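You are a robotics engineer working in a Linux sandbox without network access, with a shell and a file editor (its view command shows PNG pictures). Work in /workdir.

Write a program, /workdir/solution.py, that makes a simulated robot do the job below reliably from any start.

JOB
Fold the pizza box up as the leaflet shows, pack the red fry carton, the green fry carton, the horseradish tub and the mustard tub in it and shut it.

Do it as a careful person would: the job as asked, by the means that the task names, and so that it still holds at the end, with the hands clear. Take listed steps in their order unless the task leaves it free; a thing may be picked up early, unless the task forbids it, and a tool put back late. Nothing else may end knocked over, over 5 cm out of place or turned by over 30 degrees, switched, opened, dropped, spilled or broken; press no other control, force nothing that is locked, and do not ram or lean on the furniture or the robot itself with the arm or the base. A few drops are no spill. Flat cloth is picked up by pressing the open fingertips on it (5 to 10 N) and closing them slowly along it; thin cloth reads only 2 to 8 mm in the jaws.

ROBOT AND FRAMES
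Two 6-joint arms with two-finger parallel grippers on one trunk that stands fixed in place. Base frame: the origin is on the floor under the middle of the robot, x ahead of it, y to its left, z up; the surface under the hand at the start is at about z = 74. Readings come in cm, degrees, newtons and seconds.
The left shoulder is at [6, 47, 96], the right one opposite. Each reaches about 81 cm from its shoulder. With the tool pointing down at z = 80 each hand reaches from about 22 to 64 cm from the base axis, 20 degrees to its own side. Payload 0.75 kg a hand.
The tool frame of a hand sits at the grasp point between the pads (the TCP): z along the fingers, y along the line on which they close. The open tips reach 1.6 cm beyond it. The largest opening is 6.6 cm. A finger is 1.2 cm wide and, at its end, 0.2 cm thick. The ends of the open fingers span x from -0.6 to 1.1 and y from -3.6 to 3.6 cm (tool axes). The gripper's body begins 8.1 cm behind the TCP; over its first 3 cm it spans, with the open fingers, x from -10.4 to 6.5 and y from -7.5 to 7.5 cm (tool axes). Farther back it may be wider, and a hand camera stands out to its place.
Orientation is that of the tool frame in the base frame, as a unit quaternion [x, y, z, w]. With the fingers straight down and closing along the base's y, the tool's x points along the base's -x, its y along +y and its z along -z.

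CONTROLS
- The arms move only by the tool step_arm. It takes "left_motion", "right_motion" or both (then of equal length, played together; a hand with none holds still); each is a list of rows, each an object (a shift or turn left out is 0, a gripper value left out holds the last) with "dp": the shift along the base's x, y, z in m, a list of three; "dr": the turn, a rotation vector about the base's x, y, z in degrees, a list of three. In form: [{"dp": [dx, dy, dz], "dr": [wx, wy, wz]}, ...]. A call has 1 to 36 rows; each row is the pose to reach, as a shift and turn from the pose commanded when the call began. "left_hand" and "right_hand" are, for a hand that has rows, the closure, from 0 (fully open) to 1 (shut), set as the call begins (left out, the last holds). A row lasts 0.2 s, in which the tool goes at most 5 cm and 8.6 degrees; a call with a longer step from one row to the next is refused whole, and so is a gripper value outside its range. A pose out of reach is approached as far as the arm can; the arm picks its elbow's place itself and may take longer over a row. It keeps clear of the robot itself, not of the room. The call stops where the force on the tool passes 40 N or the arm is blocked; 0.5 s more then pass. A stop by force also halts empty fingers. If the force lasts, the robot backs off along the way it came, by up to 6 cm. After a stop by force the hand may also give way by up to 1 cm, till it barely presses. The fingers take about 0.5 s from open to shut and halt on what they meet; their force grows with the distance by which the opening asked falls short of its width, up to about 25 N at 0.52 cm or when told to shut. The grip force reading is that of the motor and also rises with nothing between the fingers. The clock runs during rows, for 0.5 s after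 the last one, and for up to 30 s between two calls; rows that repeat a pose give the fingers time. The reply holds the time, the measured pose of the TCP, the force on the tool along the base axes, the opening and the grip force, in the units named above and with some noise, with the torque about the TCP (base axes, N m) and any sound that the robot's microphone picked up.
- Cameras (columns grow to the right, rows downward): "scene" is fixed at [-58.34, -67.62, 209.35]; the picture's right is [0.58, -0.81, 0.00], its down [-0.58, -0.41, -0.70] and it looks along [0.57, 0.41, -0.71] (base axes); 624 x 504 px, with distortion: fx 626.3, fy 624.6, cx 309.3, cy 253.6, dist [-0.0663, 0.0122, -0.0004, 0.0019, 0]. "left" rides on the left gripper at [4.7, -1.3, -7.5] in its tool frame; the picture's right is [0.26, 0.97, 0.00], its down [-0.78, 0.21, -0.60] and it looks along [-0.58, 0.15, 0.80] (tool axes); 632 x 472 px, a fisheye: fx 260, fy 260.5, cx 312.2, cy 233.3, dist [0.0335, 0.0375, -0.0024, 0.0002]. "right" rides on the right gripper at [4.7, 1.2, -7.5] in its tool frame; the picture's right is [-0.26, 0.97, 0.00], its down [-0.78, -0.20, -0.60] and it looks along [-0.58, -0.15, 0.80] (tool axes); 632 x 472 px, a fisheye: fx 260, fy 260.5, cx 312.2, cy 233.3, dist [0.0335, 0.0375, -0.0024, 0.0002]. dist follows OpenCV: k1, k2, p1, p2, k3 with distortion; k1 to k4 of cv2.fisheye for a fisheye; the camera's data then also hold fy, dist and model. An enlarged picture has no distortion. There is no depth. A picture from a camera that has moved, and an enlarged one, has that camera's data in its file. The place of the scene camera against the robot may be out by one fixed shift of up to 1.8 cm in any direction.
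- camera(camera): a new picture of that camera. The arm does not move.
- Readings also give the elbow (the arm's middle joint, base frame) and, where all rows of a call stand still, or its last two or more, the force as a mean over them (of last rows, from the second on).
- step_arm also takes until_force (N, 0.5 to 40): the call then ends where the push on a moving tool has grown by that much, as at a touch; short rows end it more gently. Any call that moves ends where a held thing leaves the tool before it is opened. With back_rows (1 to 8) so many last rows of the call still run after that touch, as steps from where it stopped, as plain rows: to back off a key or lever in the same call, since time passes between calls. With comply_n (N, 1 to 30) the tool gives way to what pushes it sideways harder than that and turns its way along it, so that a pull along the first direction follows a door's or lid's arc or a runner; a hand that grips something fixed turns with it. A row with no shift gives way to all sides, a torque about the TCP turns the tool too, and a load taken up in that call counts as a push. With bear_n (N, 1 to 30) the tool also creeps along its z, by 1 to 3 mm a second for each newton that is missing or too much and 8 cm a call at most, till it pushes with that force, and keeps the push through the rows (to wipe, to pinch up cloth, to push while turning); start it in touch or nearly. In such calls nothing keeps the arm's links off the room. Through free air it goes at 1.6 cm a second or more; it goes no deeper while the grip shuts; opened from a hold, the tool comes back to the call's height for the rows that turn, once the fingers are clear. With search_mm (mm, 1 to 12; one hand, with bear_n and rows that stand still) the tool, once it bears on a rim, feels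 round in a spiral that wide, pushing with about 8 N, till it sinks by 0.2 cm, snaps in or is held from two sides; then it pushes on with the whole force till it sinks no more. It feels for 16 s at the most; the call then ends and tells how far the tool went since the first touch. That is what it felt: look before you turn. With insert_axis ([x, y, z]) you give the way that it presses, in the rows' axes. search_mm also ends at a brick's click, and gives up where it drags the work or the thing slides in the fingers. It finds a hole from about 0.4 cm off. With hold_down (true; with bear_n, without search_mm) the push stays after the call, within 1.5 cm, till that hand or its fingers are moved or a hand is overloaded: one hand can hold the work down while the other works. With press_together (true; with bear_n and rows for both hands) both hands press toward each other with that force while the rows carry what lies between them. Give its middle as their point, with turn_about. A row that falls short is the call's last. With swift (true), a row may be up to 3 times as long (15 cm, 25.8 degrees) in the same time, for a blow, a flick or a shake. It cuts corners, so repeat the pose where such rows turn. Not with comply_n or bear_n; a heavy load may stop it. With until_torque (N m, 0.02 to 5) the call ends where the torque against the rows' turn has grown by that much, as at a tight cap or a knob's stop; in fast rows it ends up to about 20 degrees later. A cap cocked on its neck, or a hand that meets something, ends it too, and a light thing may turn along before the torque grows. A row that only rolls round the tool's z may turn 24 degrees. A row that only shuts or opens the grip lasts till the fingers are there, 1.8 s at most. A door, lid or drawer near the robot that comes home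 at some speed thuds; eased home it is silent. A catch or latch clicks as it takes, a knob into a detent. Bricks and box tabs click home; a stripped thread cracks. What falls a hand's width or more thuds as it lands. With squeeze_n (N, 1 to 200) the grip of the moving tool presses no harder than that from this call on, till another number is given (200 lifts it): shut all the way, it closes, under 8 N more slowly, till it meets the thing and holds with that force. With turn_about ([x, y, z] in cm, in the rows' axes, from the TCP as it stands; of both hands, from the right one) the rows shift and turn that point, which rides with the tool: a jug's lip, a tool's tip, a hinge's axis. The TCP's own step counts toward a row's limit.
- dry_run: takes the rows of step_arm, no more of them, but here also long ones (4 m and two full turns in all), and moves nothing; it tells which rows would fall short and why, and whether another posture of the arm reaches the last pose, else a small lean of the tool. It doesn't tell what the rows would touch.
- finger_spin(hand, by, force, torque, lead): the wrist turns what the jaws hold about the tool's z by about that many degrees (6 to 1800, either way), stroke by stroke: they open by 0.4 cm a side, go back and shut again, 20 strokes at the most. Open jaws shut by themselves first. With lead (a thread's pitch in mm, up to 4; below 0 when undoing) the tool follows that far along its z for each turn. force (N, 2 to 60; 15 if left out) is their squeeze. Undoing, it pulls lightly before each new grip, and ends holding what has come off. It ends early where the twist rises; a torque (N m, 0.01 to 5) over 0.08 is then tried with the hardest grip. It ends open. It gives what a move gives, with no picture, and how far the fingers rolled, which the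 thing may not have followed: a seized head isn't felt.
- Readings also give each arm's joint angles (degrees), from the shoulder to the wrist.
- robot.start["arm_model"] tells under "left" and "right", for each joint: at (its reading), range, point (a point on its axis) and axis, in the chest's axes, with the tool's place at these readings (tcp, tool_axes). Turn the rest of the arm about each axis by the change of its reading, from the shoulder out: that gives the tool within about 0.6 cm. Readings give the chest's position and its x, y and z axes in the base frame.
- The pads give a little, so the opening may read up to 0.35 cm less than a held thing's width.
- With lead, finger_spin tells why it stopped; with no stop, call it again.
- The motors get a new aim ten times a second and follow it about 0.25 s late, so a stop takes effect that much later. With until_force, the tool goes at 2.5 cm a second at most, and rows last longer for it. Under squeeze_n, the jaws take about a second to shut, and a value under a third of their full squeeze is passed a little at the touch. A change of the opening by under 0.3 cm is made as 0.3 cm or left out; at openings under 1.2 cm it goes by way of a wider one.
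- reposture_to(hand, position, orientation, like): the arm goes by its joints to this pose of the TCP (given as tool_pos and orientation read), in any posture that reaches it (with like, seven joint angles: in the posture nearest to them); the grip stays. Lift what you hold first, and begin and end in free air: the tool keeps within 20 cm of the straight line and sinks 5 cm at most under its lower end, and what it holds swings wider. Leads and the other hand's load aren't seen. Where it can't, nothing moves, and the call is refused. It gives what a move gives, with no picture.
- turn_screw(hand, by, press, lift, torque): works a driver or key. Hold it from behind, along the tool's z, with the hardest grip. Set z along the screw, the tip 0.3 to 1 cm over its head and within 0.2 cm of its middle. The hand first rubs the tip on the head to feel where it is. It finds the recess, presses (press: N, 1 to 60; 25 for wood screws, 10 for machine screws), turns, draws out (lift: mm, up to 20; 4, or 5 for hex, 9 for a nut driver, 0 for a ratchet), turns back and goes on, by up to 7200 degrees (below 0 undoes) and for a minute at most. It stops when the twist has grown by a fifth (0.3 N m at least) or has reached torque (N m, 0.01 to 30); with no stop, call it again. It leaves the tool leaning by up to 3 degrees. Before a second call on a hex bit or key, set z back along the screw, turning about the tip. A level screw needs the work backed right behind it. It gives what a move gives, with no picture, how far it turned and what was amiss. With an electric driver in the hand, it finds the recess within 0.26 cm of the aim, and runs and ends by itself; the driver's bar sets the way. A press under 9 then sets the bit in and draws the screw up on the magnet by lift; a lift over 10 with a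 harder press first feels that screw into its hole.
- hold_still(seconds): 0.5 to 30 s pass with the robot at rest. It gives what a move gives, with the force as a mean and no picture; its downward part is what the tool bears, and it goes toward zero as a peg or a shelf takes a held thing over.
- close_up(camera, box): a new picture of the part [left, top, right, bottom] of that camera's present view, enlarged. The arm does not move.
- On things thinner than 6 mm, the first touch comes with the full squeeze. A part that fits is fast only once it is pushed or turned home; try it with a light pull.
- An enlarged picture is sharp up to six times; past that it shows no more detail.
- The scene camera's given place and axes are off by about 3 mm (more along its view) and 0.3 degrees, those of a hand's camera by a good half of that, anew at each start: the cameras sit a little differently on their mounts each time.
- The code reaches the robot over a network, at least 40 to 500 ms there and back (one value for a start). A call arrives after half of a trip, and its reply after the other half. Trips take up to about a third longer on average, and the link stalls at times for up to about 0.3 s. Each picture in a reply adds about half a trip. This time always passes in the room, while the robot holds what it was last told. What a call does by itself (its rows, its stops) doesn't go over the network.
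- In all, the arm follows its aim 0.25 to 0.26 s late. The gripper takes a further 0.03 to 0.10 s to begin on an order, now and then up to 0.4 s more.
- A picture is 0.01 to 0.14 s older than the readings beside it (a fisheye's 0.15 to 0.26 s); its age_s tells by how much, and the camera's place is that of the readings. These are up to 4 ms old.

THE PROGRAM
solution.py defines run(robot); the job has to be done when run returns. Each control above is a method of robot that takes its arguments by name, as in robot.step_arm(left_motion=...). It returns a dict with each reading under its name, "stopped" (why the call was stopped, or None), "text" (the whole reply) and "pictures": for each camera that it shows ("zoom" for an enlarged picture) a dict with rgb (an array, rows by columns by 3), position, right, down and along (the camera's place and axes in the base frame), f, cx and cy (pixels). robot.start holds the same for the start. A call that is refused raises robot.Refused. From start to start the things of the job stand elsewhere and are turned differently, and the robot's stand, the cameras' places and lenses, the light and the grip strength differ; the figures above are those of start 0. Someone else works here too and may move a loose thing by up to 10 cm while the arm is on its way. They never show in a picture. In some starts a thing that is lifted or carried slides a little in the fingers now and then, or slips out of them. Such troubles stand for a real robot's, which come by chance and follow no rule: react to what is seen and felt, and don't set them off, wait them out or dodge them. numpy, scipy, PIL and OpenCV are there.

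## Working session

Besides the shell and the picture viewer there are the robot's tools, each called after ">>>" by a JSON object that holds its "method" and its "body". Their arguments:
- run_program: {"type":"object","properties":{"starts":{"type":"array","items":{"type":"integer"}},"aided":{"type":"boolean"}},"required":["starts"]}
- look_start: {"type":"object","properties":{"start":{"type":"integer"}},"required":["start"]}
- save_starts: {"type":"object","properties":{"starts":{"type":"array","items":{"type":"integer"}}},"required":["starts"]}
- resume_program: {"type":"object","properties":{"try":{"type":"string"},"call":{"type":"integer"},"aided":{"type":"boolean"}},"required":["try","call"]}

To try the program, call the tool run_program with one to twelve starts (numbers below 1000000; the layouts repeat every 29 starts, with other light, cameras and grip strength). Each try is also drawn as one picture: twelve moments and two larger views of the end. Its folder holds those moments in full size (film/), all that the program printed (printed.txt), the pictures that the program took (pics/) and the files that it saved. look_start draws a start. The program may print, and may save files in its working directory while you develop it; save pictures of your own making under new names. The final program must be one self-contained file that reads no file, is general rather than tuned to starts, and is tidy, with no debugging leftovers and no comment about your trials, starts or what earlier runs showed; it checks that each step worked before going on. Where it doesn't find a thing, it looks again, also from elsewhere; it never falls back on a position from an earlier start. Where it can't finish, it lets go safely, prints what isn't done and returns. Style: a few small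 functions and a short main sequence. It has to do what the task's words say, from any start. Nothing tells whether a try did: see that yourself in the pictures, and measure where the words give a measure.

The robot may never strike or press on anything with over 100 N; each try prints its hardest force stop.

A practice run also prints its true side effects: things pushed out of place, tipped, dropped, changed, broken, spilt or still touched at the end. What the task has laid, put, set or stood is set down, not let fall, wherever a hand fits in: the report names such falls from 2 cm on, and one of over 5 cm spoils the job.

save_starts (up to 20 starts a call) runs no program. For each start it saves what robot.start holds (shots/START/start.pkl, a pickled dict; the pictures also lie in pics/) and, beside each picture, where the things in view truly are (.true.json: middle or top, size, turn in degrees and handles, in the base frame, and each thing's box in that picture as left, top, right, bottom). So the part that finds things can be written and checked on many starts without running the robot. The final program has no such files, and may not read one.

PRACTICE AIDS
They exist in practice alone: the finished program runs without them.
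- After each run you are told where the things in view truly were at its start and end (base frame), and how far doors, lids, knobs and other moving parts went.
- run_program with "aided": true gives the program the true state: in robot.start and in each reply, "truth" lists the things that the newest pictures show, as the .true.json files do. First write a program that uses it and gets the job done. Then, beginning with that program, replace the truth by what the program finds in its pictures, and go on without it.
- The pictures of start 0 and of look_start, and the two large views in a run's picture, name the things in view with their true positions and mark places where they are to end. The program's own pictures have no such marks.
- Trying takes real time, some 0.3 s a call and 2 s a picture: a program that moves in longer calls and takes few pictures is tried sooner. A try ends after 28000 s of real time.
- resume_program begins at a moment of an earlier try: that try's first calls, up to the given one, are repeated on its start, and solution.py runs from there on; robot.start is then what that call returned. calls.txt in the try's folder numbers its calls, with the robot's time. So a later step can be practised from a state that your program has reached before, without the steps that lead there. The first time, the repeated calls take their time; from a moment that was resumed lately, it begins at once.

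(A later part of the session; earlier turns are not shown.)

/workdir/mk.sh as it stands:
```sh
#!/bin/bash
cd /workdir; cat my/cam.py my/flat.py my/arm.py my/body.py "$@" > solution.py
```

```bash
cd /workdir/s; wc -l *.py; cat mk.sh; cat f_fold.py
```

```text
    93 a_geo.py
   194 b_arm.py
   104 c_box.py
   139 d_cam.py
   153 d_fit.py
   112 dev.py
   132 e_move.py
   101 e_survey.py
    26 ev.py
   429 f_fold.py
    70 fake.py
     7 fd.py
    23 feas.py
   206 g_pack.py
    34 h_main.py
    12 i_run.py
    30 lib.py
     9 off.py
     8 pk.py
    21 plan.py
    11 t.py
    29 t2.py
    16 tr.py
     3 x1.py
     9 x2.py
    15 x3.py
  1986 total
#!/bin/bash
cd /workdir/s; cat a_geo.py b_arm.py c_box.py d_cam.py d_fit.py e_move.py e_survey.py f_fold.py g_pack.py h_main.py i_run.py dev.py "$@" > ../solution.py; python3 -m py_compile ../solution.py
# ---------------------------------------------------------------- holding and sliding

def release(rig):
    if rig.held:
        lift_off(rig, rig.held[0])
        rig.held = None


def hold(rig, arm, spot, away, press, coming=({},), bearings=range(0, 360, 15)):
    """Presses the box down at a spot, the hand as far towards away (box axes) as can be and clear of the coming folds."""
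    def at(bearing, lean, flip, height=0.0):
        return rig.box.floor @ leaning(np.add(spot, height * Z), bearing, lean, flip)

    def cost(bearing, lean, flip):
        return lean / 15 - (carry(inv(rig.box.floor) @ at(bearing, lean, flip), PALM[:, :3]) @ away - PALM[:, 3]).min() / 2

    if rig.held and rig.held[:2] == (arm, spot) and arm.push.any():
        return
    release(rig)
    drag(rig, 1.8)
    things = np.concatenate([clutter(rig)] + [rig.box.bent(angles).points() for angles in coming])
    _, option = choose(rig, [arm], list(product(bearings, (15, 25, 35, 45, 55), SIGNS)), lambda *o: [at(*o), at(*o, 7)], things, cost, alone=True)
    say('hold', option)
    if room(rig, arm, arm.solve(at(*option, 2.1)), things, OPEN, FINGERS) < 0.5:
        park(rig, rig.other(arm))
    approach(rig, arm, lambda: at(*option, 2.1), OPEN)
    rig.move(arm, [at(*option, 0.5), (at(*option), -Z * press)], speed=1)
    rig.held = arm, spot, away, press, coming, bearings


def steady(rig):
    """A stop of either arm takes the push off the holding hand; this puts it back."""
    if rig.held:
        hold(rig, *rig.held)


def slide(rig, spots, where, goal, width, press, look=None):
    """Slides a thing over the table to the frame goal, each of the given arms pressing on one of its spots."""
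    def at(spot, bearing, lean, flip, share=0.0, height=0.0):
        return nudge(where(), gap(where(), goal) * share) @ leaning(spot + height * Z, bearing, lean, flip)

    def way(option):
        pull = at(*option, 1)[:3, 3] - at(*option)[:3, 3]
        pull = 0.4 * press * pull / max(1, np.linalg.norm(pull)) - press * Z
        return [at(*option, 0, 1.3), at(*option, 0, 0.5)] + [(at(*option), -press * Z * k / 3) for k in (1, 2, 3)] + [
            (at(*option, share), pull) for share in np.linspace(0, 1, count)]

    chosen, first = {}, where()
    for arm in spots:
        options = product(spots[arm], range(0, 360, 15), (0, 15, 30) if width == OPEN else (20, 30, 38, 45, 50), SIGNS)
        _, chosen[arm] = choose(rig, [arm], list(options), lambda *o: [at(*o, 0, 3), at(*o), at(*o, 1), at(*o, 1, 3)], around(rig),
                                lambda spot, bearing, lean, flip: lean / 10 + np.linalg.norm(spot - spots[arm][0]) / 8, alone=True)
        say('slide', arm.name, chosen[arm])
        approach(rig, arm, lambda: at(*chosen[arm], 0, 2.1), width, look)
        if np.linalg.norm(gap(first, where())[:3]) > 1.5:
            return False
    count = 3 + int(max(np.linalg.norm(gap(at(*option), at(*option, 1))[:3]) for option in chosen.values()))
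    rig.play({arm: arm.plan(way(option), 9, 20) for arm, option in chosen.items()}, rest=2)
    lift_off(rig, *chosen)
    return True


def drag(rig, slack=1.2):
    """Brings the box to its station; while the lid lies flat, a second hand on it turns the box as well."""
    flat, front = max(rig.box.angles['side', s] for s in SIGNS) < 10, rig.front
    spots = {front: [y * Y + 0.4 * Z for y in ((-4, 2, -12, -18) if flat else (0, 4, -3, -5))
                     if cdist(carry(rig.box.floor, [y * Y]), clutter(rig)).min() > 4]}
    if rig.box.angles['back'] < 10:
        spots[rig.other(front)] = [y * Y + 0.4 * Z for y in (27, 30, 22)]
    for _ in range(5):
        goal = standing(*rig.station[:2], rig.station[2] if len(spots) > 1 else rig.box.place[2])
        off = gap(rig.box.floor, goal)
        if not spots[front] or np.linalg.norm(off[:3]) < slack and abs(off[5]) < 3 * slack:
            return
        release(rig)
        park(rig, rig.other(front))
        if slide(rig, spots, lambda: rig.box.floor, goal, OPEN, 8):
            rig.box = Box(rig.box.place + 0.85 * off[[0, 1, 5]], rig.box.angles)
            observe(rig, eyes=list(spots))
            tell(rig, 'dragged')
        slack = 1.2
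    raise Failed('the box does not slide')


# ---------------------------------------------------------------- folding

def prying(H, inset, flip, tilt, level, width=OPEN, height=CARD / 2):
    return astride(H, np.array([-inset, 0, height]), level, -width / 2, flip, tilt)


def pry(rig, arm, name, length, lifted, inset, along, flip, tilt):
    """Lifts a flat panel: one fingertip bears on the card behind its crease, the other takes the edge, and the hand rocks back."""
    for level in (88, 88, 87.3, 88.7) * 2:
        def at(*more):
            return prying(rig.box.crease(name, along), inset, flip, tilt, *more)

        def rocking(rise, width, press):
            return at(level + rise, width), along_axes(rig.box.crease(name), (-3, 0, -press))

        approach(rig, arm, lambda: at(level, OPEN, 1.5), OPEN)
        held = rig.move(arm, [at(level, OPEN, 0.5), (at(level), -19 * Z)], speed=1)
        held = held and rig.move(arm, [rocking(0, length + inset - 0.15, 19)], grip=length - 1.2, squeeze_n=11, rest=6)
        tell(rig, 'taken', arm.width)
        for rises in ((1, 2, 4, 6, 8, 10, 12, 15, 18, 21), range(24, 43, 3)):
            press = 18 if rises[0] == 1 or np.linalg.norm(arm.force) < 27 else 11
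            held = held and rig.move(arm, [rocking(rise, arm.width, press) for rise in rises]) and arm.width > length - 1.0
        if held:
            rig.move(arm, [rocking(rise, arm.width, 7) for rise in (38, 33, 28)])
            rig.move(arm, [at(level + 24, OPEN, 0.6), at(level, OPEN, 0.7), at(level, OPEN, 3)], grip=OPEN, squeeze_n=200)
        else:
            rig.move(arm, [shifted(arm.tool(), 3 * Z)], grip=OPEN, squeeze_n=200)
        observe(rig, lifted if held else {}, [arm], sure=True)
        steady(rig)
        tell(rig, 'pried', held)
        if held:
            return
    raise Failed('a panel would not come off the table')


def raise_side(rig, arm, name):
    """Pries a side wall off the table and pushes it so far over that it springs back to upright."""
    inset, s = 6 - WALL, name[1]
    hold(rig, rig.other(arm), (-2.2 * s, 5.5, 0.4), Y, 15, [{('side', 1): 90, ('side', -1): 90}])

    def at(along, flip, tilt, tip):
        return astride(rig.box.crease(name, along), tip, np.interp(tip[2], (0, 3), (88.5, 90)), OPEN / 2, flip, tilt)

    def poses(along, flip, tilt):
        return [prying(rig.box.crease(name, along), inset, flip, tilt, level) for level in (130, 88.5)] + [at(along, flip, tilt, arc(WALL, a)) for a in (90, 150)]

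    def pushing(angle):
        tip = arc(WALL, angle) - (0.06, 0, 1.3 - angle / 200) if angle < 90 else arc(WALL - 0.8, angle) + arc(CARD / 2, angle - 90)
        across = np.interp(angle, (20, 90, 130), (2, 4, 6))
        inward = 1 + across * np.tan(np.radians(60 - angle)) if angle < 60 else 0
        return at(*option, tip), along_axes(rig.box.crease(name), arc(across, angle + 90) - arc(inward, angle))

    _, option = choose(rig, [arm], list(product((-3 * s, -5 * s, -7 * s), SIGNS, range(-25, 26, 5))), poses, around(rig),
                       lambda along, flip, tilt: abs(tilt) / 5 + abs(along) / 2)
    say('panel', name, option)
    if rig.box.angles[name] < 12:
        pry(rig, arm, name, WALL, {name: 22}, inset, *option)
    travel(rig, arm, at(*option, np.array([WALL + 0.4, 0, 2.8])), OPEN)
    rig.settle(arm, at(*option, np.array([WALL + 0.4, 0, 2.8])))
    rig.move(arm, [at(*option, np.array([WALL + 0.3, 0, 0.4]))], speed=1)
    if rig.move(arm, [pushing(angle) for angle in np.linspace(19, 150, 20)], speed=1, rest=1):
        rig.insist(arm, -Z)
        tell(rig, 'top', arm.force.round(), arm.push)
        rig.wait(15)
    rig.move(arm, [at(*option, arc(WALL - 0.7, angle)) for angle in np.linspace(130, 75, 5)] + [at(*option, np.array([1.5, 0, 7]))], speed=1.5)
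    if observe(rig, {name: 88}, [arm]).angles[name] < 65:
        return False
    observe(rig, {(ear, s): -20 for ear in ('front ear', 'back ear')}, [arm], sure=True)
    return True


def fold_ear(rig, arm, name):
    """Takes a front ear from above and turns it so far that it springs back square to its wall."""
    hold(rig, rig.other(arm), (0, 5.5, 0.4), Y, 15)
    side = PANELS[name][0]
    end = np.sign(rig.box.bent({side: 90}).crease(name)[2, 1])

    def at(flip, angle, box=None):
        H = (box or rig.box.bent({side: 90})).crease(name, 3.2 * end)
        return slanting(H, arc(3.4, angle), angle, 0, end, flip)

    def over():
        return pose(at(flip, rig.box.angles[name], rig.box)[:3, 3], at(flip, 20)[:3, :3])

    _, (flip,) = choose(rig, [arm], [(1,), (-1,)], lambda flip: [at(flip, a) for a in (20, 60, 100, 157)], around(rig))
    approach(rig, arm, lambda: shifted(over(), 3 * Z), 4.5)
    rig.move(arm, [over(), at(flip, 20)], speed=1.5)
    rig.move(arm, [at(flip, 20)], grip=0, squeeze_n=10, rest=5)
    rig.move(arm, [at(flip, a) for a in np.linspace(20, 157, 24)[1:]], spin=6.5, rest=6)
    rig.wait(5)
    pinched = arm.width > 0.1
    tell(rig, 'ear top', arm.width)
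    rig.move(arm, [at(flip, a) for a in np.linspace(157, 90, 12)[1:]], spin=6.5)
    rig.move(arm, [shifted(at(flip, 90), up * Z) for up in (0, 0, 0, 4)], grip=2.5, squeeze_n=200)
    return observe(rig, {name: 89 if pinched else 20}, [arm], pinched).angles[name] > 65


def rolled(front, fold, radius=3.5):
    """A point on the inner wall's outer face and the way to push it, in the front crease's frame, for a fold of up to 180 over the wall's top."""
    box = Box((0, 0, 0), {'front': front, 'top': min(fold, 90), 'inner': max(0, fold - 90)})
    tip = arc(radius, box.angles['inner']) + arc(CARD / 2, box.angles['inner'] - 90)
    return carry(inv(box.crease('front')) @ box.crease('inner'), tip), arc(1, front + fold + 90)


def raise_front(rig, arm, name):
    """Pries the front's end off the table, gets under it and pushes the wall up and its top over."""
    hold(rig, rig.other(arm), (0, 5.5, 0.4), Y, 15)
    way = [(np.array([11.9, 0, 3]), 0 * Z, 85), (np.array([11.6, 0, 0.6]), 0 * Z, 65), (np.array([9.9, 0, 0.6]), 0 * Z, 58)]
    way += [(*rolled(front, 22, np.interp(front, (20, 70), (3.5, 2))), max(58, front)) for front in np.linspace(20, 90, 8)]
    way += [(*rolled(90, fold, 2), 90) for fold in np.linspace(22, 95, 6)[1:]]

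    def poses(flip, tilt):
        return [astride(rig.box.crease(name), tip, elevation, OPEN / 2, flip, tilt) for tip, _, elevation in way]

    _, option = choose(rig, [arm], list(product(SIGNS, range(-20, 21, 10))), lambda *o: poses(*o)[::2], around(rig), lambda flip, tilt: abs(tilt) / 10)
    say('sweep', option)
    if rig.box.frames['inner'][2, 2] > np.cos(np.radians(12)):
        pry(rig, arm, 'top', 5.89, {'inner': 14}, 0.2, 0, *option)
    first, *path = poses(*option)
    travel(rig, arm, first, OPEN)
    rig.settle(arm, first)
    pushes = [along_axes(rig.box.crease(name), (2 if k < 10 else 8) * push) for k, (_, push, _) in enumerate(way[1:])]
    rig.move(arm, list(zip(path, pushes)), speed=1.2, rest=6)
    tell(rig, 'sweep', arm.force.round())
    rig.move(arm, path[:9:-1] + [shifted(path[10], 3 * Z)], speed=1.5)
    return observe(rig, {name: 47, 'top': 39, 'inner': 16}, [arm]).angles[name] > 30


def roll_front(rig, arm, name):
    """Folds the inner wall down between the fingers, squeezes the double wall and draws it down till the tabs click."""
    hold(rig, rig.other(arm), (0, 5.5, 0.4), Y, 15)

    def at(flip, tip, width, push=0, elevation=90):
        return astride(rig.box.crease('front'), np.array(tip, float), elevation, -width / 2, flip), -push * Z

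    _, (flip,) = choose(rig, [arm], [(1,), (-1,)], lambda flip: [at(flip, tip, OPEN)[0] for tip in ((5, 0, 8), (-4, 0, 6), (-4, 0, 1))], clutter(rig))
    approach(rig, arm, lambda: at(flip, rolled(50, 50)[0] + 3 * X, OPEN)[0], OPEN)
    rig.move(arm, [at(flip, rolled(angle, angle)[0], OPEN, 3 * (angle > 70), 105 - 0.3 * angle) for angle in np.linspace(50, 90, 6)], speed=1.5)
    rig.move(arm, [at(flip, rolled(90, 100)[0], 4.6, 3, 78)], grip=4.6, speed=0.5)
    tell(rig, 'over')
    rig.move(arm, [at(flip, (-3.9, 0, 3), 4.4, 5)], speed=0.7)
    rig.move(arm, [at(flip, (-1.6, 0, 0.6), 2, 8), at(flip, (-0.8, 0, 0.8), 1, 3)], speed=0.6, grip=0, squeeze_n=14, rest=2)
    tell(rig, 'closed', arm.width, arm.force.round())
    rig.clicks = 0
    for squeeze in (9, 13, 17):
        for push in (0, -5, 5, -5, 0):
            rig.move(arm, [at(flip, (-arm.width, 0, 1), arm.width + 0.15, push)], grip=0, squeeze_n=200, rest=2)
            tell(rig, 'squeezed', arm.width, arm.force.round())
            if arm.width < 0.95:
                break
        for push in range(16, 45, 7):
            if not rig.clicks and arm.force[2] < 28 and arm.tool()[2, 3] > TABLE + 2:
                rig.move(arm, [at(flip, (-0.85, 0, 0.5), 1, push)], grip=0, squeeze_n=squeeze, rest=1)
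                tell(rig, 'pushed', push, arm.width, arm.force.round())
        rig.move(arm, [at(flip, (-0.85, 0, 0.5), 1)])
        if rig.clicks:
            break
        rig.move(arm, [at(flip, (-1.2, 0, 1.2), 1.7)], grip=1.7, squeeze_n=200, rest=1)
    T = at(flip, (-0.85, 0, 0.8), 1)[0]
    rig.move(arm, [T, T, T, shifted(T, 6 * Z)], grip=4 if rig.clicks else OPEN, squeeze_n=200)
    if rig.clicks:
        locked = {'front': 89.5, 'top': 81.5, 'inner': 98, **{(part, s): 90 for part in ('side', 'front ear') for s in SIGNS}}
        rig.box = rig.box.bent(locked)
    observe(rig, {} if rig.clicks else {'front': 60, 'top': 55, 'inner': 55}, [arm])
    return rig.clicks > 0


def push_ear(rig, arm, name):
    """Pushes a back ear round with the shut fingers, far enough that it stays square to its wall."""
    hold(rig, rig.other(arm), (0, -1, 0.4), -Y, 15)
    start = rig.box.angles[name] - 22

    def at(bearing, lean, flip, angle):
        H = rig.box.crease(name, 4.3 * np.sign(rig.box.crease(name)[2, 1]))
        T, normal = leaning(carry(H, arc(4, angle)), bearing, lean, flip), along_axes(H, arc(1, angle + 90))
        thickness = CARD / 2 + np.abs(normal @ T[:3, :3]) @ (0.6, 0.35, 0.7)
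        return shifted(T, 0.8 * T[:3, 2] - thickness * normal), 2 * normal * (angle > start)

    _, option = choose(rig, [arm], list(product(range(0, 360, 30), (0, 10, 20, 30, 40, 50), SIGNS)), lambda *o: [at(*o, a)[0] for a in (start, 60, 157)],
                       around(rig), lambda bearing, lean, flip: lean / 12)
    say('ear', option)
    approach(rig, arm, lambda: shifted(at(*option, start)[0], 2.5 * Z), 0)
    rig.move(arm, [at(*option, a) for a in np.linspace(start, 157, 16)], speed=1.2, rest=20)
    tell(rig, 'ear top')
    rig.move(arm, [at(*option, a)[0] for a in (135, 112, 90, 70)] + [shifted(at(*option, 70)[0], 3 * Z)], speed=1.5)
    return observe(rig, {name: 96}, [arm]).angles[name] > 65


def raise_lid(rig, arm, name):
    """Pries the flap off the table, gets under the lid and pushes the back wall up."""
    hold(rig, rig.other(arm), (0, -1, 0.4), -Y, 15)
    way = [(np.array([28.9, 0, 3]), 85), (np.array([28.6, 0, 0.5]), 65), (np.array([26.0, 0, 0.5]), 50)]
    way += [(arc(25.7, angle), 50) for angle in (*np.linspace(5, 104, 12), 90, 75, 60)] + [(arc(30, 52), 50)]

    def poses(flip, tilt):
        return [astride(rig.box.crease(name), tip, elevation, OPEN / 2, flip, tilt) for tip, elevation in way]

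    if rig.box.frames['flap'][2, 2] > np.cos(np.radians(12)):
        _, option = choose(rig, [arm], list(product((0, -3, 3), SIGNS, range(-20, 21, 10))),
                           lambda along, *o: [prying(rig.box.crease('flap', along), 1.3, *o, level) for level in (130, 88.5)],
                           around(rig), lambda along, flip, tilt: abs(along) / 2 + abs(tilt) / 10)
        say('lid pry', option)
        pry(rig, arm, 'flap', 4.51, {'flap': 23}, 1.3, *option)
    _, option = choose(rig, [arm], list(product(SIGNS, range(-40, 41, 10))), lambda *o: poses(*o)[::2], clutter(rig), lambda flip, tilt: abs(tilt) / 10)
    say('lid sweep', option)
    first, *path = poses(*option)
    travel(rig, arm, first, OPEN)
    rig.settle(arm, first)
    rig.move(arm, path[:14], speed=1.5)
    rig.wait(10)
    rig.move(arm, path[14:])
    return observe(rig, {name: 34}, [arm]).frames['lid'][2, 2] < np.cos(np.radians(20))


def bend(rig, arm, name, alongs, end, tilts, top):
    """Takes a panel that stands free by its faces and rolls it round its crease; tells whether it stayed in the jaws."""
    start = rig.box.angles[name]

    def at(flip, tilt, along, angle, out=0.0):
        return slanting(rig.box.crease(name), arc(3 - tilt / 150, angle, along), angle, tilt, end, flip, 0, out)

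    _, option = choose(rig, [arm], list(product(SIGNS, tilts, alongs)), lambda *o: [at(*o, start, 4)] + [at(*o, a) for a in np.linspace(start, top, 4)],
                       clutter(rig), lambda flip, tilt, along: abs(tilt - tilts[0]) / 10 + abs(along - alongs[0]) / 3)
    say('bend', name, option)
    approach(rig, arm, lambda: at(*option, start, 4), OPEN)
    rig.move(arm, [at(*option, start)], speed=1.5)
    rig.move(arm, [at(*option, start)], grip=0, squeeze_n=200, rest=2)
    tell(rig, 'pinched', arm.width)
    rig.move(arm, [at(*option, a) for a in np.linspace(start, top, 20)[1:]], spin=7, rest=15)
    tell(rig, 'rolled', arm.width, arm.force.round())
    pinched = arm.width > 0.1
    rig.move(arm, [at(*option, a) for a in np.linspace(top, 75, 8)[1:]], spin=7)
    rig.move(arm, [at(*option, 75, out) for out in (0, 0, 0, 4.5)], grip=2.5)
    return pinched


def crimp(rig, arm, name):
    """Bites a bent wing flat against the lid, so that it stays square when it is let go; tells whether both were in the jaws."""
    def at(flip, tilt, angle, width, inset, lift=2.0, out=0.0):
        return slanting(rig.box.crease(name, 6 * name[1]), np.array([-inset, 0, lift]), angle, -tilt, name[1], flip, width / 2, out)

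    _, option = choose(rig, [arm], list(product(SIGNS, (35, 25, 15, 5, 0))),
                       lambda *o: [at(*o, 135, 5.4, 1.3, -1.7, 6), at(*o, 135, 5.4, 1.3, -1.7), at(*o, 135, 5.4, 1.4, -0.5), at(*o, 157, 3.7, 3.3, -0.5)],
                       np.r_[clutter(rig), carry(rig.box.frames['flap'], SHEETS['flap'])], lambda *o: 3 * rig.tried.count((name, o)))
    rig.tried.append((name, option))
    say('crimp', name, option)
    approach(rig, arm, lambda: at(*option, 135, 5.4, 1.3, -1.7, 6), 5.4)
    rig.move(arm, [at(*option, 135, 5.4, 1.3, -1.7), at(*option, 135, 5.4, 1.4)], speed=1.5)
    for angle, width, inset in ((145, 4.6, 2.3), (155, 3.8, 3.4)):
        rig.move(arm, [at(*option, angle, width, inset)], grip=width, speed=0.6, rest=1)
        tell(rig, 'biting')
    rig.move(arm, [at(*option, 167, 1, 3.4)], grip=0, speed=0.4, rest=15)
    tell(rig, 'shut', arm.width, arm.force.round())
    bitten = 0.4 < arm.width < 1.3
    rig.move(arm, [at(*option, 155, OPEN, 2.3, -0.8, out) for out in (0, 0, 6)], grip=OPEN, speed=1.5)
    return bitten


def fold_wing(rig, arm, name):
    hold(rig, rig.other(arm), (0, 5, 0.4), -0.3 * Y, 20)
    if rig.box.angles[name] < 55:
        felt = bend(rig, arm, name, (4.6 * name[1],), name[1], (20, 10, 30, 0), 128)
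        observe(rig, {name: 70 if felt else 30, 'flap': 0}, [arm], felt)
        steady(rig)
        tell(rig, 'bent')
    if rig.box.angles[name] < 55:
        return False
    felt = crimp(rig, arm, name)
    return observe(rig, {name: 98 if felt else 72}, [arm], sure=True).angles[name] > 85 and felt


def fold_flap(rig, arm, name):
    """The flap is left springy: pressing on the front wall, it is what keeps the box shut."""
    hold(rig, rig.other(arm), (0, -1, 0.4), -Y, 15)
    felt = bend(rig, arm, name, (0, -2 * arm.sign, -4 * arm.sign), -arm.sign, (70, 80, 75, 65, 60, 90), 116)
    return observe(rig, {name: 64 if felt else 20}, [arm], felt).angles[name] > 50


def lower_lid(rig, arm):
    """Pushes the lid over with one finger while the other comes to back the box; gives the poses that go on to shut it."""
    rest = rig.box.angles['back'], min(5, rig.box.angles['lid'])

    def pushing(back, lid, radius, off=0.3, width=OPEN):
        tip = arc(5.31, back) + arc(radius, back + lid) + arc(off, back + lid - 90)
        return tip, max(25, np.degrees(np.arcsin(np.clip(-tip[0] / OPEN, 0, 1)))), -width / 2

    def poses(flip, tilt):
        return [astride(rig.box.crease('back'), *stop, flip, tilt) for stop in way]

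    way = [pushing(*rest, 20, 5, 0), pushing(*rest, 16.5, 2.5, 0)]
    way += [pushing(back, rest[1], 16.5, 0.8, 0) for back in np.linspace(rest[0], 70, 6)] + [pushing(74, 0, 12), pushing(76, 0, 5.9), pushing(90, 0, 5.9)]
    way += [pushing(90, lid, 5.9) for lid in (12, 25, 35, 45, 58, 72, 83, 89, 94)]
    _, option = choose(rig, [arm], list(product(SIGNS, range(-40, 41, 10))), poses, clutter(rig), lambda flip, tilt: abs(tilt) / 10)
    say('shut', option)
    fresh = rest[0] < 70
    approach(rig, arm, lambda: poses(*option)[0] if fresh else shifted(poses(*option)[8], along_axes(rig.box.floor, 2 * Y)), 0 if fresh else OPEN)
    path = poses(*option)
    if fresh:
        rig.move(arm, path[1:8], speed=1.2)
    for k in range(8, len(path) - 4):
        rig.move(arm, path[k:k+1], speed=1.2, grip=OPEN, rest=1)
        peek(rig, arm); tell(rig, 'lid', k, arm.force.round())
    return path[-4:]


def shut(rig, arm, name):
    """Lowers the lid with one hand while the other tucks the flap in behind the front wall."""
    helper = rig.other(arm)
    hold(rig, helper, (0, -9.75, 5.6), 0 * Y, 10, [{'back': 90, name: angle} for angle in (35, 45, 55, 65)], [270])
    low, lower, deeper, home = lower_lid(rig, arm)
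    rig.held = None
    rig.move(helper, [shifted(helper.tool(), along_axes(rig.box.floor, shift)) for shift in ((0, 0, 0.6), (0, -6, 2))])
    rig.move(arm, [low], speed=0.5, rest=1)
    box = observe(rig, {'back': 90, name: 67}, [helper], sure=True)
    tell(rig, 'let go')
    hinge = np.array([-19.3, 0, 5.31])
    touch = carry(inv(box.crease('front')) @ box.crease('flap'), arc(3.7, box.angles['flap']))
    slope = np.degrees(np.arctan2(*(touch - hinge)[::-2])) - 0.5
    stops = [touch + (2, 0, 0.7), touch + (0.5, 0, 0.2)]
    stops += [hinge + arc(*polar) for polar in ((17, slope), (17, 4), (17.1, 1.2), (17.9, 2.2), (20, 4), (25, 9))]

    def tucking(flip, tilt):
        return [astride(box.crease('front'), tip, 25, 0, flip, tilt) for tip in stops]

    _, option = choose(rig, [helper], list(product(SIGNS, range(-40, 41, 10))), tucking, clutter(rig), lambda flip, tilt: abs(tilt) / 10)
    say('tuck', option)
    first, *tuck = tucking(*option)
    travel(rig, helper, first, 0)
    rig.settle(helper, first)
    rig.move(helper, tuck[:2], speed=0.5, rest=2)
    peek(rig, helper)
    rig.play({helper: helper.plan(tuck[2:4], 0.5), arm: arm.plan([lower], 0.15)}, rest=2)
    peek(rig, helper)
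    rig.play({helper: helper.plan(tuck[4:5], 0.2), arm: arm.plan([(deeper, -3 * Z)], 0.2)}, rest=2)
    peek(rig, helper)
    rig.move(helper, tuck[5:], speed=1)
    rig.move(arm, [(home, -8 * Z)], speed=0.4, rest=25)
    peek(rig, helper)
    rig.move(arm, [shifted(home, along_axes(box.floor, shift)) for shift in ((0, 0.3, 0.5), (0, 8, 16))])
    park(rig, arm)
    rig.box = rig.box.bent({'back': 88, 'flap': 86})
    box = observe(rig, {name: 92}, [helper])
    return box.angles['back'] + box.angles[name] > 176
```

```bash
cd /workdir/s; cat a_geo.py b_arm.py c_box.py
```

```text
"""Folds a pizza box, packs two fry cartons and two sauce tubs in it and shuts it (cm, degrees, newtons)."""
from collections import namedtuple
from contextlib import suppress
from itertools import product

import cv2
import numpy as np
from scipy.optimize import least_squares
from scipy.spatial import cKDTree
from scipy.spatial.distance import cdist
from scipy.spatial.transform import Rotation

TABLE = 74.0
X, Y, Z = np.eye(3)
SIGNS = (1, -1)


class Failed(Exception):
    """A step could not be done."""


# ---------------------------------------------------------------- poses

def turn(vector):
    return cv2.Rodrigues(np.radians(np.asarray(vector, float)))[0]


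def unit(vector):
    return np.asarray(vector, float) / np.linalg.norm(vector)


def pose(place=(0, 0, 0), axes=np.eye(3)):
    T = np.eye(4)
    T[:3, :3], T[:3, 3] = axes, place
    return T


def inv(T):
    return pose(-T[:3, :3].T @ T[:3, 3], T[:3, :3].T)


def carry(T, points):
    return np.asarray(points, float) @ T[:3, :3].T + T[:3, 3]


def gap(A, B):
    """The shift and the turn that lead from pose A to pose B."""
    return np.r_[B[:3, 3] - A[:3, 3], Rotation.from_matrix(B[:3, :3] @ A[:3, :3].T).as_rotvec(degrees=True)]


def nudge(T, step):
    return pose(T[:3, 3] + step[:3], turn(step[3:]) @ T[:3, :3])


def shifted(T, shift):
    return pose(T[:3, 3] + shift, T[:3, :3])


def arc(radius, angle, along=0.0):
    """A point in a crease's frame: x is the panel lying flat, z its inner side, y runs along the crease."""
    return np.array([radius * np.cos(np.radians(angle)), along, radius * np.sin(np.radians(angle))])


def hand(tip, pointing, closing, offset=0.0):
    """The tool pose that has the fingertip at tool y = offset on the given point."""
    z = unit(pointing)
    y = unit(closing - z * np.dot(closing, z))
    axes = np.array([np.cross(y, z), y, z]).T
    return pose(tip - axes @ (0.27, offset, 1.6), axes)


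def leaning(tip, bearing, lean, flip):
    """A hand on a point that leans towards the given compass bearing, with its fingers side by side."""
    back = turn(Z * bearing) @ X
    return hand(tip, -Z - np.tan(np.radians(lean)) * back, flip * np.cross(Z, back))


def astride(H, tip, elevation, offset, flip, tilt=0):
    """A hand across the crease H that comes from the given elevation; offset > 0 means its outer finger's tip."""
    return H @ hand(tip, -arc(1, elevation, np.tan(np.radians(tilt))), flip * arc(1, elevation - 90), flip * offset)


def slanting(H, tip, angle, tilt, end, flip, offset=0.0, out=0.0):
    """A hand with its pads at an angle about the crease H. It points along the crease from the given end,
    or by tilt towards it; offset > 0 means the tip of the finger that is ahead in the sense of folding."""
    pointing = -end * Y * np.cos(np.radians(tilt)) - arc(np.sin(np.radians(tilt)), angle)
    return H @ hand(tip - out * pointing, pointing, flip * arc(1, angle + 90), flip * offset)


def along_axes(H, vector):
    return H[:3, :3] @ np.asarray(vector, float)


# ---------------------------------------------------------------- arms

JOINTS = [0, 1, 3, 4, 5, 6]
UPPER, FORE, TOOL = np.array([5.95, 0, 30]), 30.0, 20.0
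FRICTION = np.array([0.3, 0.5, 0.45, 0.17, 0.18, 0.33])
STIFFNESS = np.array([100.0, 400, 400, 30, 65, 18])
SAG = np.array([0, 0.9, 0.45, 0, 0, 0])
OPEN = 6.6
FINGER = np.array([(.3, .3, 1, .6), (.3, .55, -.1, .8), (-.2, .85, -1.4, .9), (.9, .85, -1.4, .9), (-.7, 1.3, -3.2, 1.1),
                   (1.3, 1.3, -3.2, 1.1), (-1.2, 1.7, -5.5, 1.4), (1.6, 1.7, -5.5, 1.4)])
PALM = np.array([(x, y, -9, 1.9) for x in (-2.2, 1.4) for y in (-6, -3, 0, 3, 6)] + [
    (5, 0, -7.6, 1.7), (-5.5, 0, -11.5, 1.8), (-9, 0, -11.8, 3), (0, 0, -12, 3), (0, 0, -16, 3.5), (0, 0, -20, 3.6)])
FINGERS = 2 * len(FINGER)


class Arm:
    """Kinematics of one arm, with what has been learnt of its reading errors and its sag."""

    def __init__(self, name, start):
        model, camera = start['arm_model'][name], start['pictures'][name]
        self.name, self.sign = name, (-1 if name == 'left' else 1)
        self.shoulder = np.add(model['point'][1], start['chest position'])
        self.limits = np.array(model['range'])[JOINTS]
        self.limits[2, 1] = 157
        self.q = np.array(model['at'])[JOINTS]
        self.goal = self.q.copy()
        self.error = self.learnt = np.zeros(15)
        self.bias, self.slack, self.push = -SAG, np.zeros(6), np.zeros(3)
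        self.width, self.force, self.adrift = OPEN, np.zeros(3), False
        self.sent = pose(self.chain(self.q + self.bias)[0][:3, 3], np.diag([-1.0, 1, -1]))
        self.mount = inv(self.chain(self.q)[0]) @ camera_pose(camera)

    def chain(self, q):
        """The tool's pose, the joints' axes and a point on each."""
        upper = turn(Z * self.sign * q[0]) @ turn(Y * q[1])
        fore = upper @ turn(Y * q[2]) @ turn(Z * self.sign * q[3])
        tool = fore @ turn(Y * q[4]) @ turn(Z * self.sign * q[5])
        elbow = self.shoulder + upper @ UPPER
        wrist = elbow + FORE * fore[:, 2]
        axes = [Z * self.sign, upper[:, 1], upper[:, 1], fore[:, 2] * self.sign, fore[:, 1], tool[:, 2] * self.sign]
        return pose(wrist + TOOL * tool[:, 2], tool), np.array(axes), np.array([self.shoulder] * 2 + [elbow] + [wrist] * 3)

    def tool(self, q=None, error=None):
        error = self.error if error is None else error
        return shifted(self.chain((self.q if q is None else q) + error[:6])[0], error[6:9])

    def eye(self, q=None, error=None):
        error = self.error if error is None else error
        return self.tool(q, error) @ self.mount @ pose(error[9:12], turn(error[12:]))

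    def solve(self, T, near=None, margin=1.5):
        """The joint readings for a tool pose, or None where it is out of reach."""
        wrist = T[:3, 3] - TOOL * T[:3, 2] - self.error[6:9] - self.shoulder
        upper, crook = np.linalg.norm(UPPER), np.arctan2(UPPER[0], UPPER[2])
        cosine = (wrist @ wrist - upper ** 2 - FORE ** 2) / (2 * upper * FORE)
        if abs(cosine) > np.cos(np.radians(3.5 * margin)):
            return None
        bend, swing = np.arccos(cosine), np.arctan2(wrist[1], wrist[0])
        rise = np.arctan2(np.hypot(*wrist[:2]), wrist[2]) - np.arctan2(FORE * np.sin(bend), upper + FORE * cosine) - crook
        M = (turn(Z * np.degrees(swing)) @ turn(Y * np.degrees(rise + bend + crook))).T @ T[:3, :3]
        found = [np.degrees([self.sign * swing, rise, bend + crook, self.sign * np.arctan2(s * M[1, 2], s * M[0, 2]),
                             s * np.arccos(np.clip(M[2, 2], -1, 1)), self.sign * np.arctan2(s * M[2, 1], -s * M[2, 0])])
                 - self.error[:6] for s in (1, -1)]
        q = found[0] if near is None else min(found, key=lambda q: abs(q[3] - near[3]))
        return q if np.all((q > self.limits[:, 0] + margin) & (q < self.limits[:, 1] - margin)) else None

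    def spheres(self, q=None, width=None):
        """Fingers, hand and forearm as spheres (x, y, z, radius), the fingers first."""
        T, _, points = self.chain((self.goal if q is None else q) + self.error[:6])
        finger = FINGER + [0, (self.width if width is None else width) / 2, 0, 0]
        parts = np.r_[finger, finger * [1, -1, 1, 1], PALM]
        fore = points[3] + np.linspace(0.15, 1, 7)[:, None] * (points[2] - points[3])
        return np.c_[np.r_[carry(T, parts[:, :3]), fore] + self.error[6:9], np.r_[parts[:, 3], [3.6] * 7]]

    def body(self):
        """The whole arm as spheres, where it is now."""
        elbow = self.chain(self.q)[2][2]
        return np.r_[self.spheres(self.q), np.c_[np.linspace(self.shoulder - 15 * Z, self.shoulder, 4), [6] * 4], np.c_[np.linspace(self.shoulder, elbow, 9), [4.5] * 9]]

    def plan(self, way, speed=3.0, spin=6.0):
        """Steps (joint readings, push) through tool poses, each of which may come paired with a push."""
        T0, push0, q, steps = self.tool(self.goal), self.push, self.goal, []
        for stop in way:
            T, push = stop if isinstance(stop, tuple) else (stop, np.zeros(3))
            d = gap(T0, T)
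            n = int(np.ceil(max(np.linalg.norm(d[:3]) / speed, np.linalg.norm(d[3:]) / spin, np.linalg.norm(push - push0) / 3, 0.1)))
            for share in np.arange(1, n + 1) / n:
                last, q = q, self.solve(nudge(T0, d * share), q)
                if q is None or np.abs(q - last).max() > 60:
                    raise Failed(f'the {self.name} arm cannot reach {T[:3, 3].round()}')
                steps.append((q, push0 + (push - push0) * share))
            T0, push0 = T, push
        return steps

    def command(self, q, push):
        """The pose to send for a step: it leads the joints by their sag, their friction and the strain of the push."""
        self.slack = np.clip(self.slack + (q - self.goal) / 0.1, -1, 1)
        self.goal, self.push = q, push
        T, axes, points = self.chain(q)
        strain = np.cross(axes, carry(T, 1.6 * Z) - points) @ push / STIFFNESS
        return self.chain(q + self.bias + FRICTION * self.slack + strain)[0]

    def learn(self):
        self.bias = np.clip(self.bias + np.clip(self.goal - self.q, -1, 1), -SAG - 1.5, 1.5 - SAG)
        self.goal = self.q.copy()


class Rig:
    """The robot's calls, keeping both arms' state up to date."""

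    def __init__(self, robot):
        self.robot = robot
        self.arms = [Arm(name, robot.start) for name in ('left', 'right')]
        self.clicks, self.held, self.front, self.station = 0, None, None, None
        self.greys, self.scene, self.scene_error = {}, robot.start['pictures']['scene'], np.zeros(6)
        self.box, self.items, self.fixed, self.tried = None, {}, np.zeros((0, 3)), []
        self.note(robot.start)

    def other(self, arm):
        return self.arms[arm is self.arms[0]]

    def note(self, reply):
        for arm in self.arms:
            arm.q = np.array(reply[arm.name + '_joint angles'])[JOINTS]
            arm.force = np.array(reply[arm.name + '_wrist_force'])
            arm.width = reply[arm.name + '_finger_gap']
        self.clicks += reply['text'].count('click')
        return reply

    def look(self, camera):
        return self.robot.camera(camera=camera)['pictures'][camera]

    def wait(self, seconds):
        self.note(self.robot.hold_still(seconds=seconds))

    def play(self, paths, grips={}, rest=0, **options):
        """Runs planned steps of one or both arms; tells whether they ran to their end."""
        count = max(map(len, paths.values())) + rest
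        marks = [[arm.sent for arm in paths]]
        for k in range(count):
            steps = [(A, gap(A, arm.command(*path[min(k, len(path) - 1)]))) for A, (arm, path) in zip(marks[-1], paths.items())]
            n = 1 + int(max(max(np.linalg.norm(d[:3]) / 4.8, np.linalg.norm(d[3:]) / 8.4) for _, d in steps))
            marks += [[nudge(A, d * share) for A, d in steps] for share in np.arange(1, n + 1) / n]
        for first in range(1, len(marks), 36):
            for arm, poses in zip(paths, zip(*marks[first:first + 36])):
                options[arm.name + '_motion'] = [{'dp': (d[:3] / 100).tolist(), 'dr': d[3:].tolist()} for d in (gap(arm.sent, T) for T in poses)]
                arm.sent = poses[-1]
                if arm in grips:
                    options[arm.name + '_hand'] = float(np.clip(1 - grips[arm] / OPEN, 0, 1))
            reply = self.note(self.robot.step_arm(**options))
            if reply['stopped']:
                for arm in self.arms:
                    arm.goal, arm.sent, arm.push, arm.adrift = arm.q.copy(), arm.chain(arm.q)[0], np.zeros(3), True
                return False
            for arm in paths:
                if f'{arm.name} hand out of reach' in reply['text']:
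                    self.resume(arm)
                    return False
        return True

    def move(self, arm, way, speed=3.0, spin=6.0, grip=None, **options):
        return self.play({arm: arm.plan(way, speed, spin)}, {} if grip is None else {arm: grip}, **options)

    def resume(self, arm):
        """A stop leaves the commanded pose unknown; this sets it anew, in free air."""
        for lift in (0, 2, 5):
            q = arm.solve(shifted(arm.tool(), lift * Z), arm.q, 0)
            T = arm.command(arm.q if q is None else q, np.zeros(3))
            try:
                self.note(self.robot.reposture_to(hand=arm.name, position=T[:3, 3].tolist(), orientation=Rotation.from_matrix(T[:3, :3]).as_quat().tolist()))
            except self.robot.Refused:
                continue
            arm.sent, arm.adrift = T, False
            return
        arm.goal, arm.sent, arm.adrift = arm.q.copy(), arm.chain(arm.q)[0], True

    def insist(self, arm, way, within=0.12, most=22):
        """Pushes harder along the given way till the tool has got as far as it was sent."""
        for _ in range(4):
            T = arm.tool(arm.goal)
            short = (T[:3, 3] - arm.tool()[:3, 3]) @ way
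            if short < within or arm.push @ way > most or not self.move(arm, [(T, arm.push + way * min(4, 5 * short + 0.5))], rest=1):
                return

    def settle(self, arm, T, within=0.12):
        """Brings the tool onto T in free air by its readings."""
        for _ in range(2):
            arm.learn()
            if np.linalg.norm(arm.tool()[:3, 3] - T[:3, 3]) < within:
                return
            self.move(arm, [T], 1.5, 3, rest=1)
        arm.learn()


# ---------------------------------------------------------------- the box
# Its frame: the middle of the floor, y towards the lid, the front at -y; a side s is +1 or -1 along x.

def both(half):
    return half + [(-x, y) for x, y in half[::-1]]


CARD, WALL = 0.28, 5.32
PANELS = {  # name: (parent, a point of the crease, the way from the crease into the panel, outline lying flat)
    'floor': (None, None, None, both([(9.15, -9.65), (9.15, 9.65)])),
    'front': ('floor', (0, -9.65), -Y, both([(9.25, -9.65), (9.25, -14.96)])),
    'top': ('front', (0, -14.96), -Y, both([(9.1, -14.96), (8.92, -15.64)])),
    'inner': ('top', (0, -15.64), -Y, both([(8.9, -15.64), (8.6, -20.85)])),
    'back': ('floor', (0, 9.65), Y, both([(9.15, 9.65), (9.15, 14.96)])),
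    'lid': ('back', (0, 14.96), Y, both([(8.8, 14.96), (8.8, 33.26)])),
    'flap': ('lid', (0, 33.26), Y, both([(8.24, 33.26), (7.06, 37.77)]))}
for _s in (1, -1):
    PANELS['side', _s] = ('floor', (9.15 * _s, 0), X * _s, [(x * _s, y) for x, y in [(9.15, -9.4), (14.47, -9.4), (14.47, 9.4), (9.15, 9.4)]])
    PANELS['wing', _s] = ('lid', (8.7 * _s, 24), X * _s, [(x * _s, y) for x, y in [
        (8.7, 15.35), (10.05, 16.1), (11.25, 17.15), (12.27, 18.65), (13.22, 20.55), (13.22, 30.88), (8.7, 32.66)]])
    for _name, _e in (('front ear', -1), ('back ear', 1)):
        PANELS[_name, _s] = (('side', _s), (9.15 * _s, 9.32 * _e), Y * _e, [(x * _s, y * _e) for x, y in [
            (9.5, 9.32), (14.28, 9.32), (14.28, 13.3), (13.3, 15.35), (9.5, 15.35)]])


def filled(outline, height=0.0, step=1.0):
    """Points that cover a flat outline."""
    outline = np.array(outline, np.float32)
    grid = product(*[np.linspace(lo, hi, int((hi - lo) / step) + 2) for lo, hi in zip(outline.min(0), outline.max(0))])
    return np.array([(x, y, height) for x, y in grid if cv2.pointPolygonTest(outline, (float(x), float(y)), True) > -0.3])


def sides(outline):
    """The corners of a convex outline, the way to the next corner and the outward direction between them."""
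    corners = np.c_[outline, [CARD / 2] * len(outline)]
    ways = np.roll(corners, -1, 0) - corners
    outward = np.cross(ways, Z) / np.linalg.norm(ways, axis=1)[:, None]
    return corners, ways, outward * np.sign(outward[0] @ (corners[0] - corners.mean(0)))


def flat_crease(name):
    _, point, out, _ = PANELS[name]
    return pose((*point, CARD / 2), np.array([out, np.cross(Z, out), Z]).T)


def standing(x, y, yaw, height=0.0):
    return pose((x, y, TABLE + height), turn(Z * yaw))


SHEETS = {name: filled(panel[3], CARD / 2) for name, panel in PANELS.items()}
SIDES = [sides(panel[3]) for panel in PANELS.values()]
RIM_PANEL, RIM_POINT, RIM_OUT = map(np.array, zip(*[
    (k, corner + share * way, out) for k, panel in enumerate(SIDES) for corner, way, out in zip(*panel)
    for share in np.linspace(0, 1, int(np.linalg.norm(way) / 0.7) + 1, endpoint=False)[1:]]))
CREASES = {name: flat_crease(name) for name in PANELS if name != 'floor'}


class Box:
    """Where the box stands and how far each crease is folded; frames carry the panels there from the flat blank."""

    def __init__(self, place, angles=()):
        self.place = np.array(place, float)
        self.angles = {**dict.fromkeys(CREASES, 0.0), **dict(angles)}
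        self.floor = standing(*self.place)
        self.frames = {'floor': self.floor}
        for name, C in CREASES.items():
            parent, angle = self.frames[PANELS[name][0]], self.angles[name]
            self.frames[name] = parent @ C @ pose(axes=turn(-Y * angle)) @ inv(C) if angle else parent

    def bent(self, angles):
        return Box(self.place, {**self.angles, **angles})

    def crease(self, name, along=0.0):
        return self.frames[PANELS[name][0]] @ CREASES[name] @ pose(Y * along)

    def points(self):
        return np.concatenate([carry(self.frames[name], sheet) for name, sheet in SHEETS.items()])

    def rim(self):
        """Points along the edges of all panels, with the outward direction and the panel's normal at each."""
        frames = np.array(list(self.frames.values()))[RIM_PANEL, :3]
        turned = [np.einsum('nij,nj->ni', frames[..., :3], vectors) for vectors in (RIM_POINT, RIM_OUT)]
        return turned[0] + frames[..., 3], turned[1], frames[..., 2]

    def depth(self, origin, points):
        """Where the rays from origin through the points first meet the card, as shares of the way to them."""
        nearest = np.full(len(points), np.inf)
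        for T, (corners, _, outward) in zip(self.frames.values(), SIDES):
            start, ways = carry(inv(T), origin), (points - origin) @ T[:3, :3]
            share = (CARD / 2 - start[2]) / (ways[:, 2] + 1e-12)
            inside = ((start + share[:, None] * ways) @ outward.T < (corners * outward).sum(1) + 0.12).all(1) & (share > 0)
            nearest[inside] = np.minimum(nearest, share)[inside]
        return nearest


# ---------------------------------------------------------------- the things to pack
# Their frame: the middle of the underside, x along the length.

Kind = namedtuple('Kind', 'outline width height turns score')
CARTON = Kind(both([(5.9, -2.7), (5.9, 2.7)]), 5.4, 2.4, (0, 180), 0.42)
FRIES = np.array(both([(5.3, -2.35), (5.3, 2.35)]))
TUB = Kind([tuple(arc(2.55, angle)[::2]) for angle in range(0, 360, 20)], 5.1, 2.7, range(0, 360, 30), 0.42)
KINDS = {'red fry carton': CARTON, 'green fry carton': CARTON, 'horseradish tub': TUB, 'mustard tub': TUB}
TOPS = {name: filled(kind.outline, kind.height) for name, kind in KINDS.items()}
```

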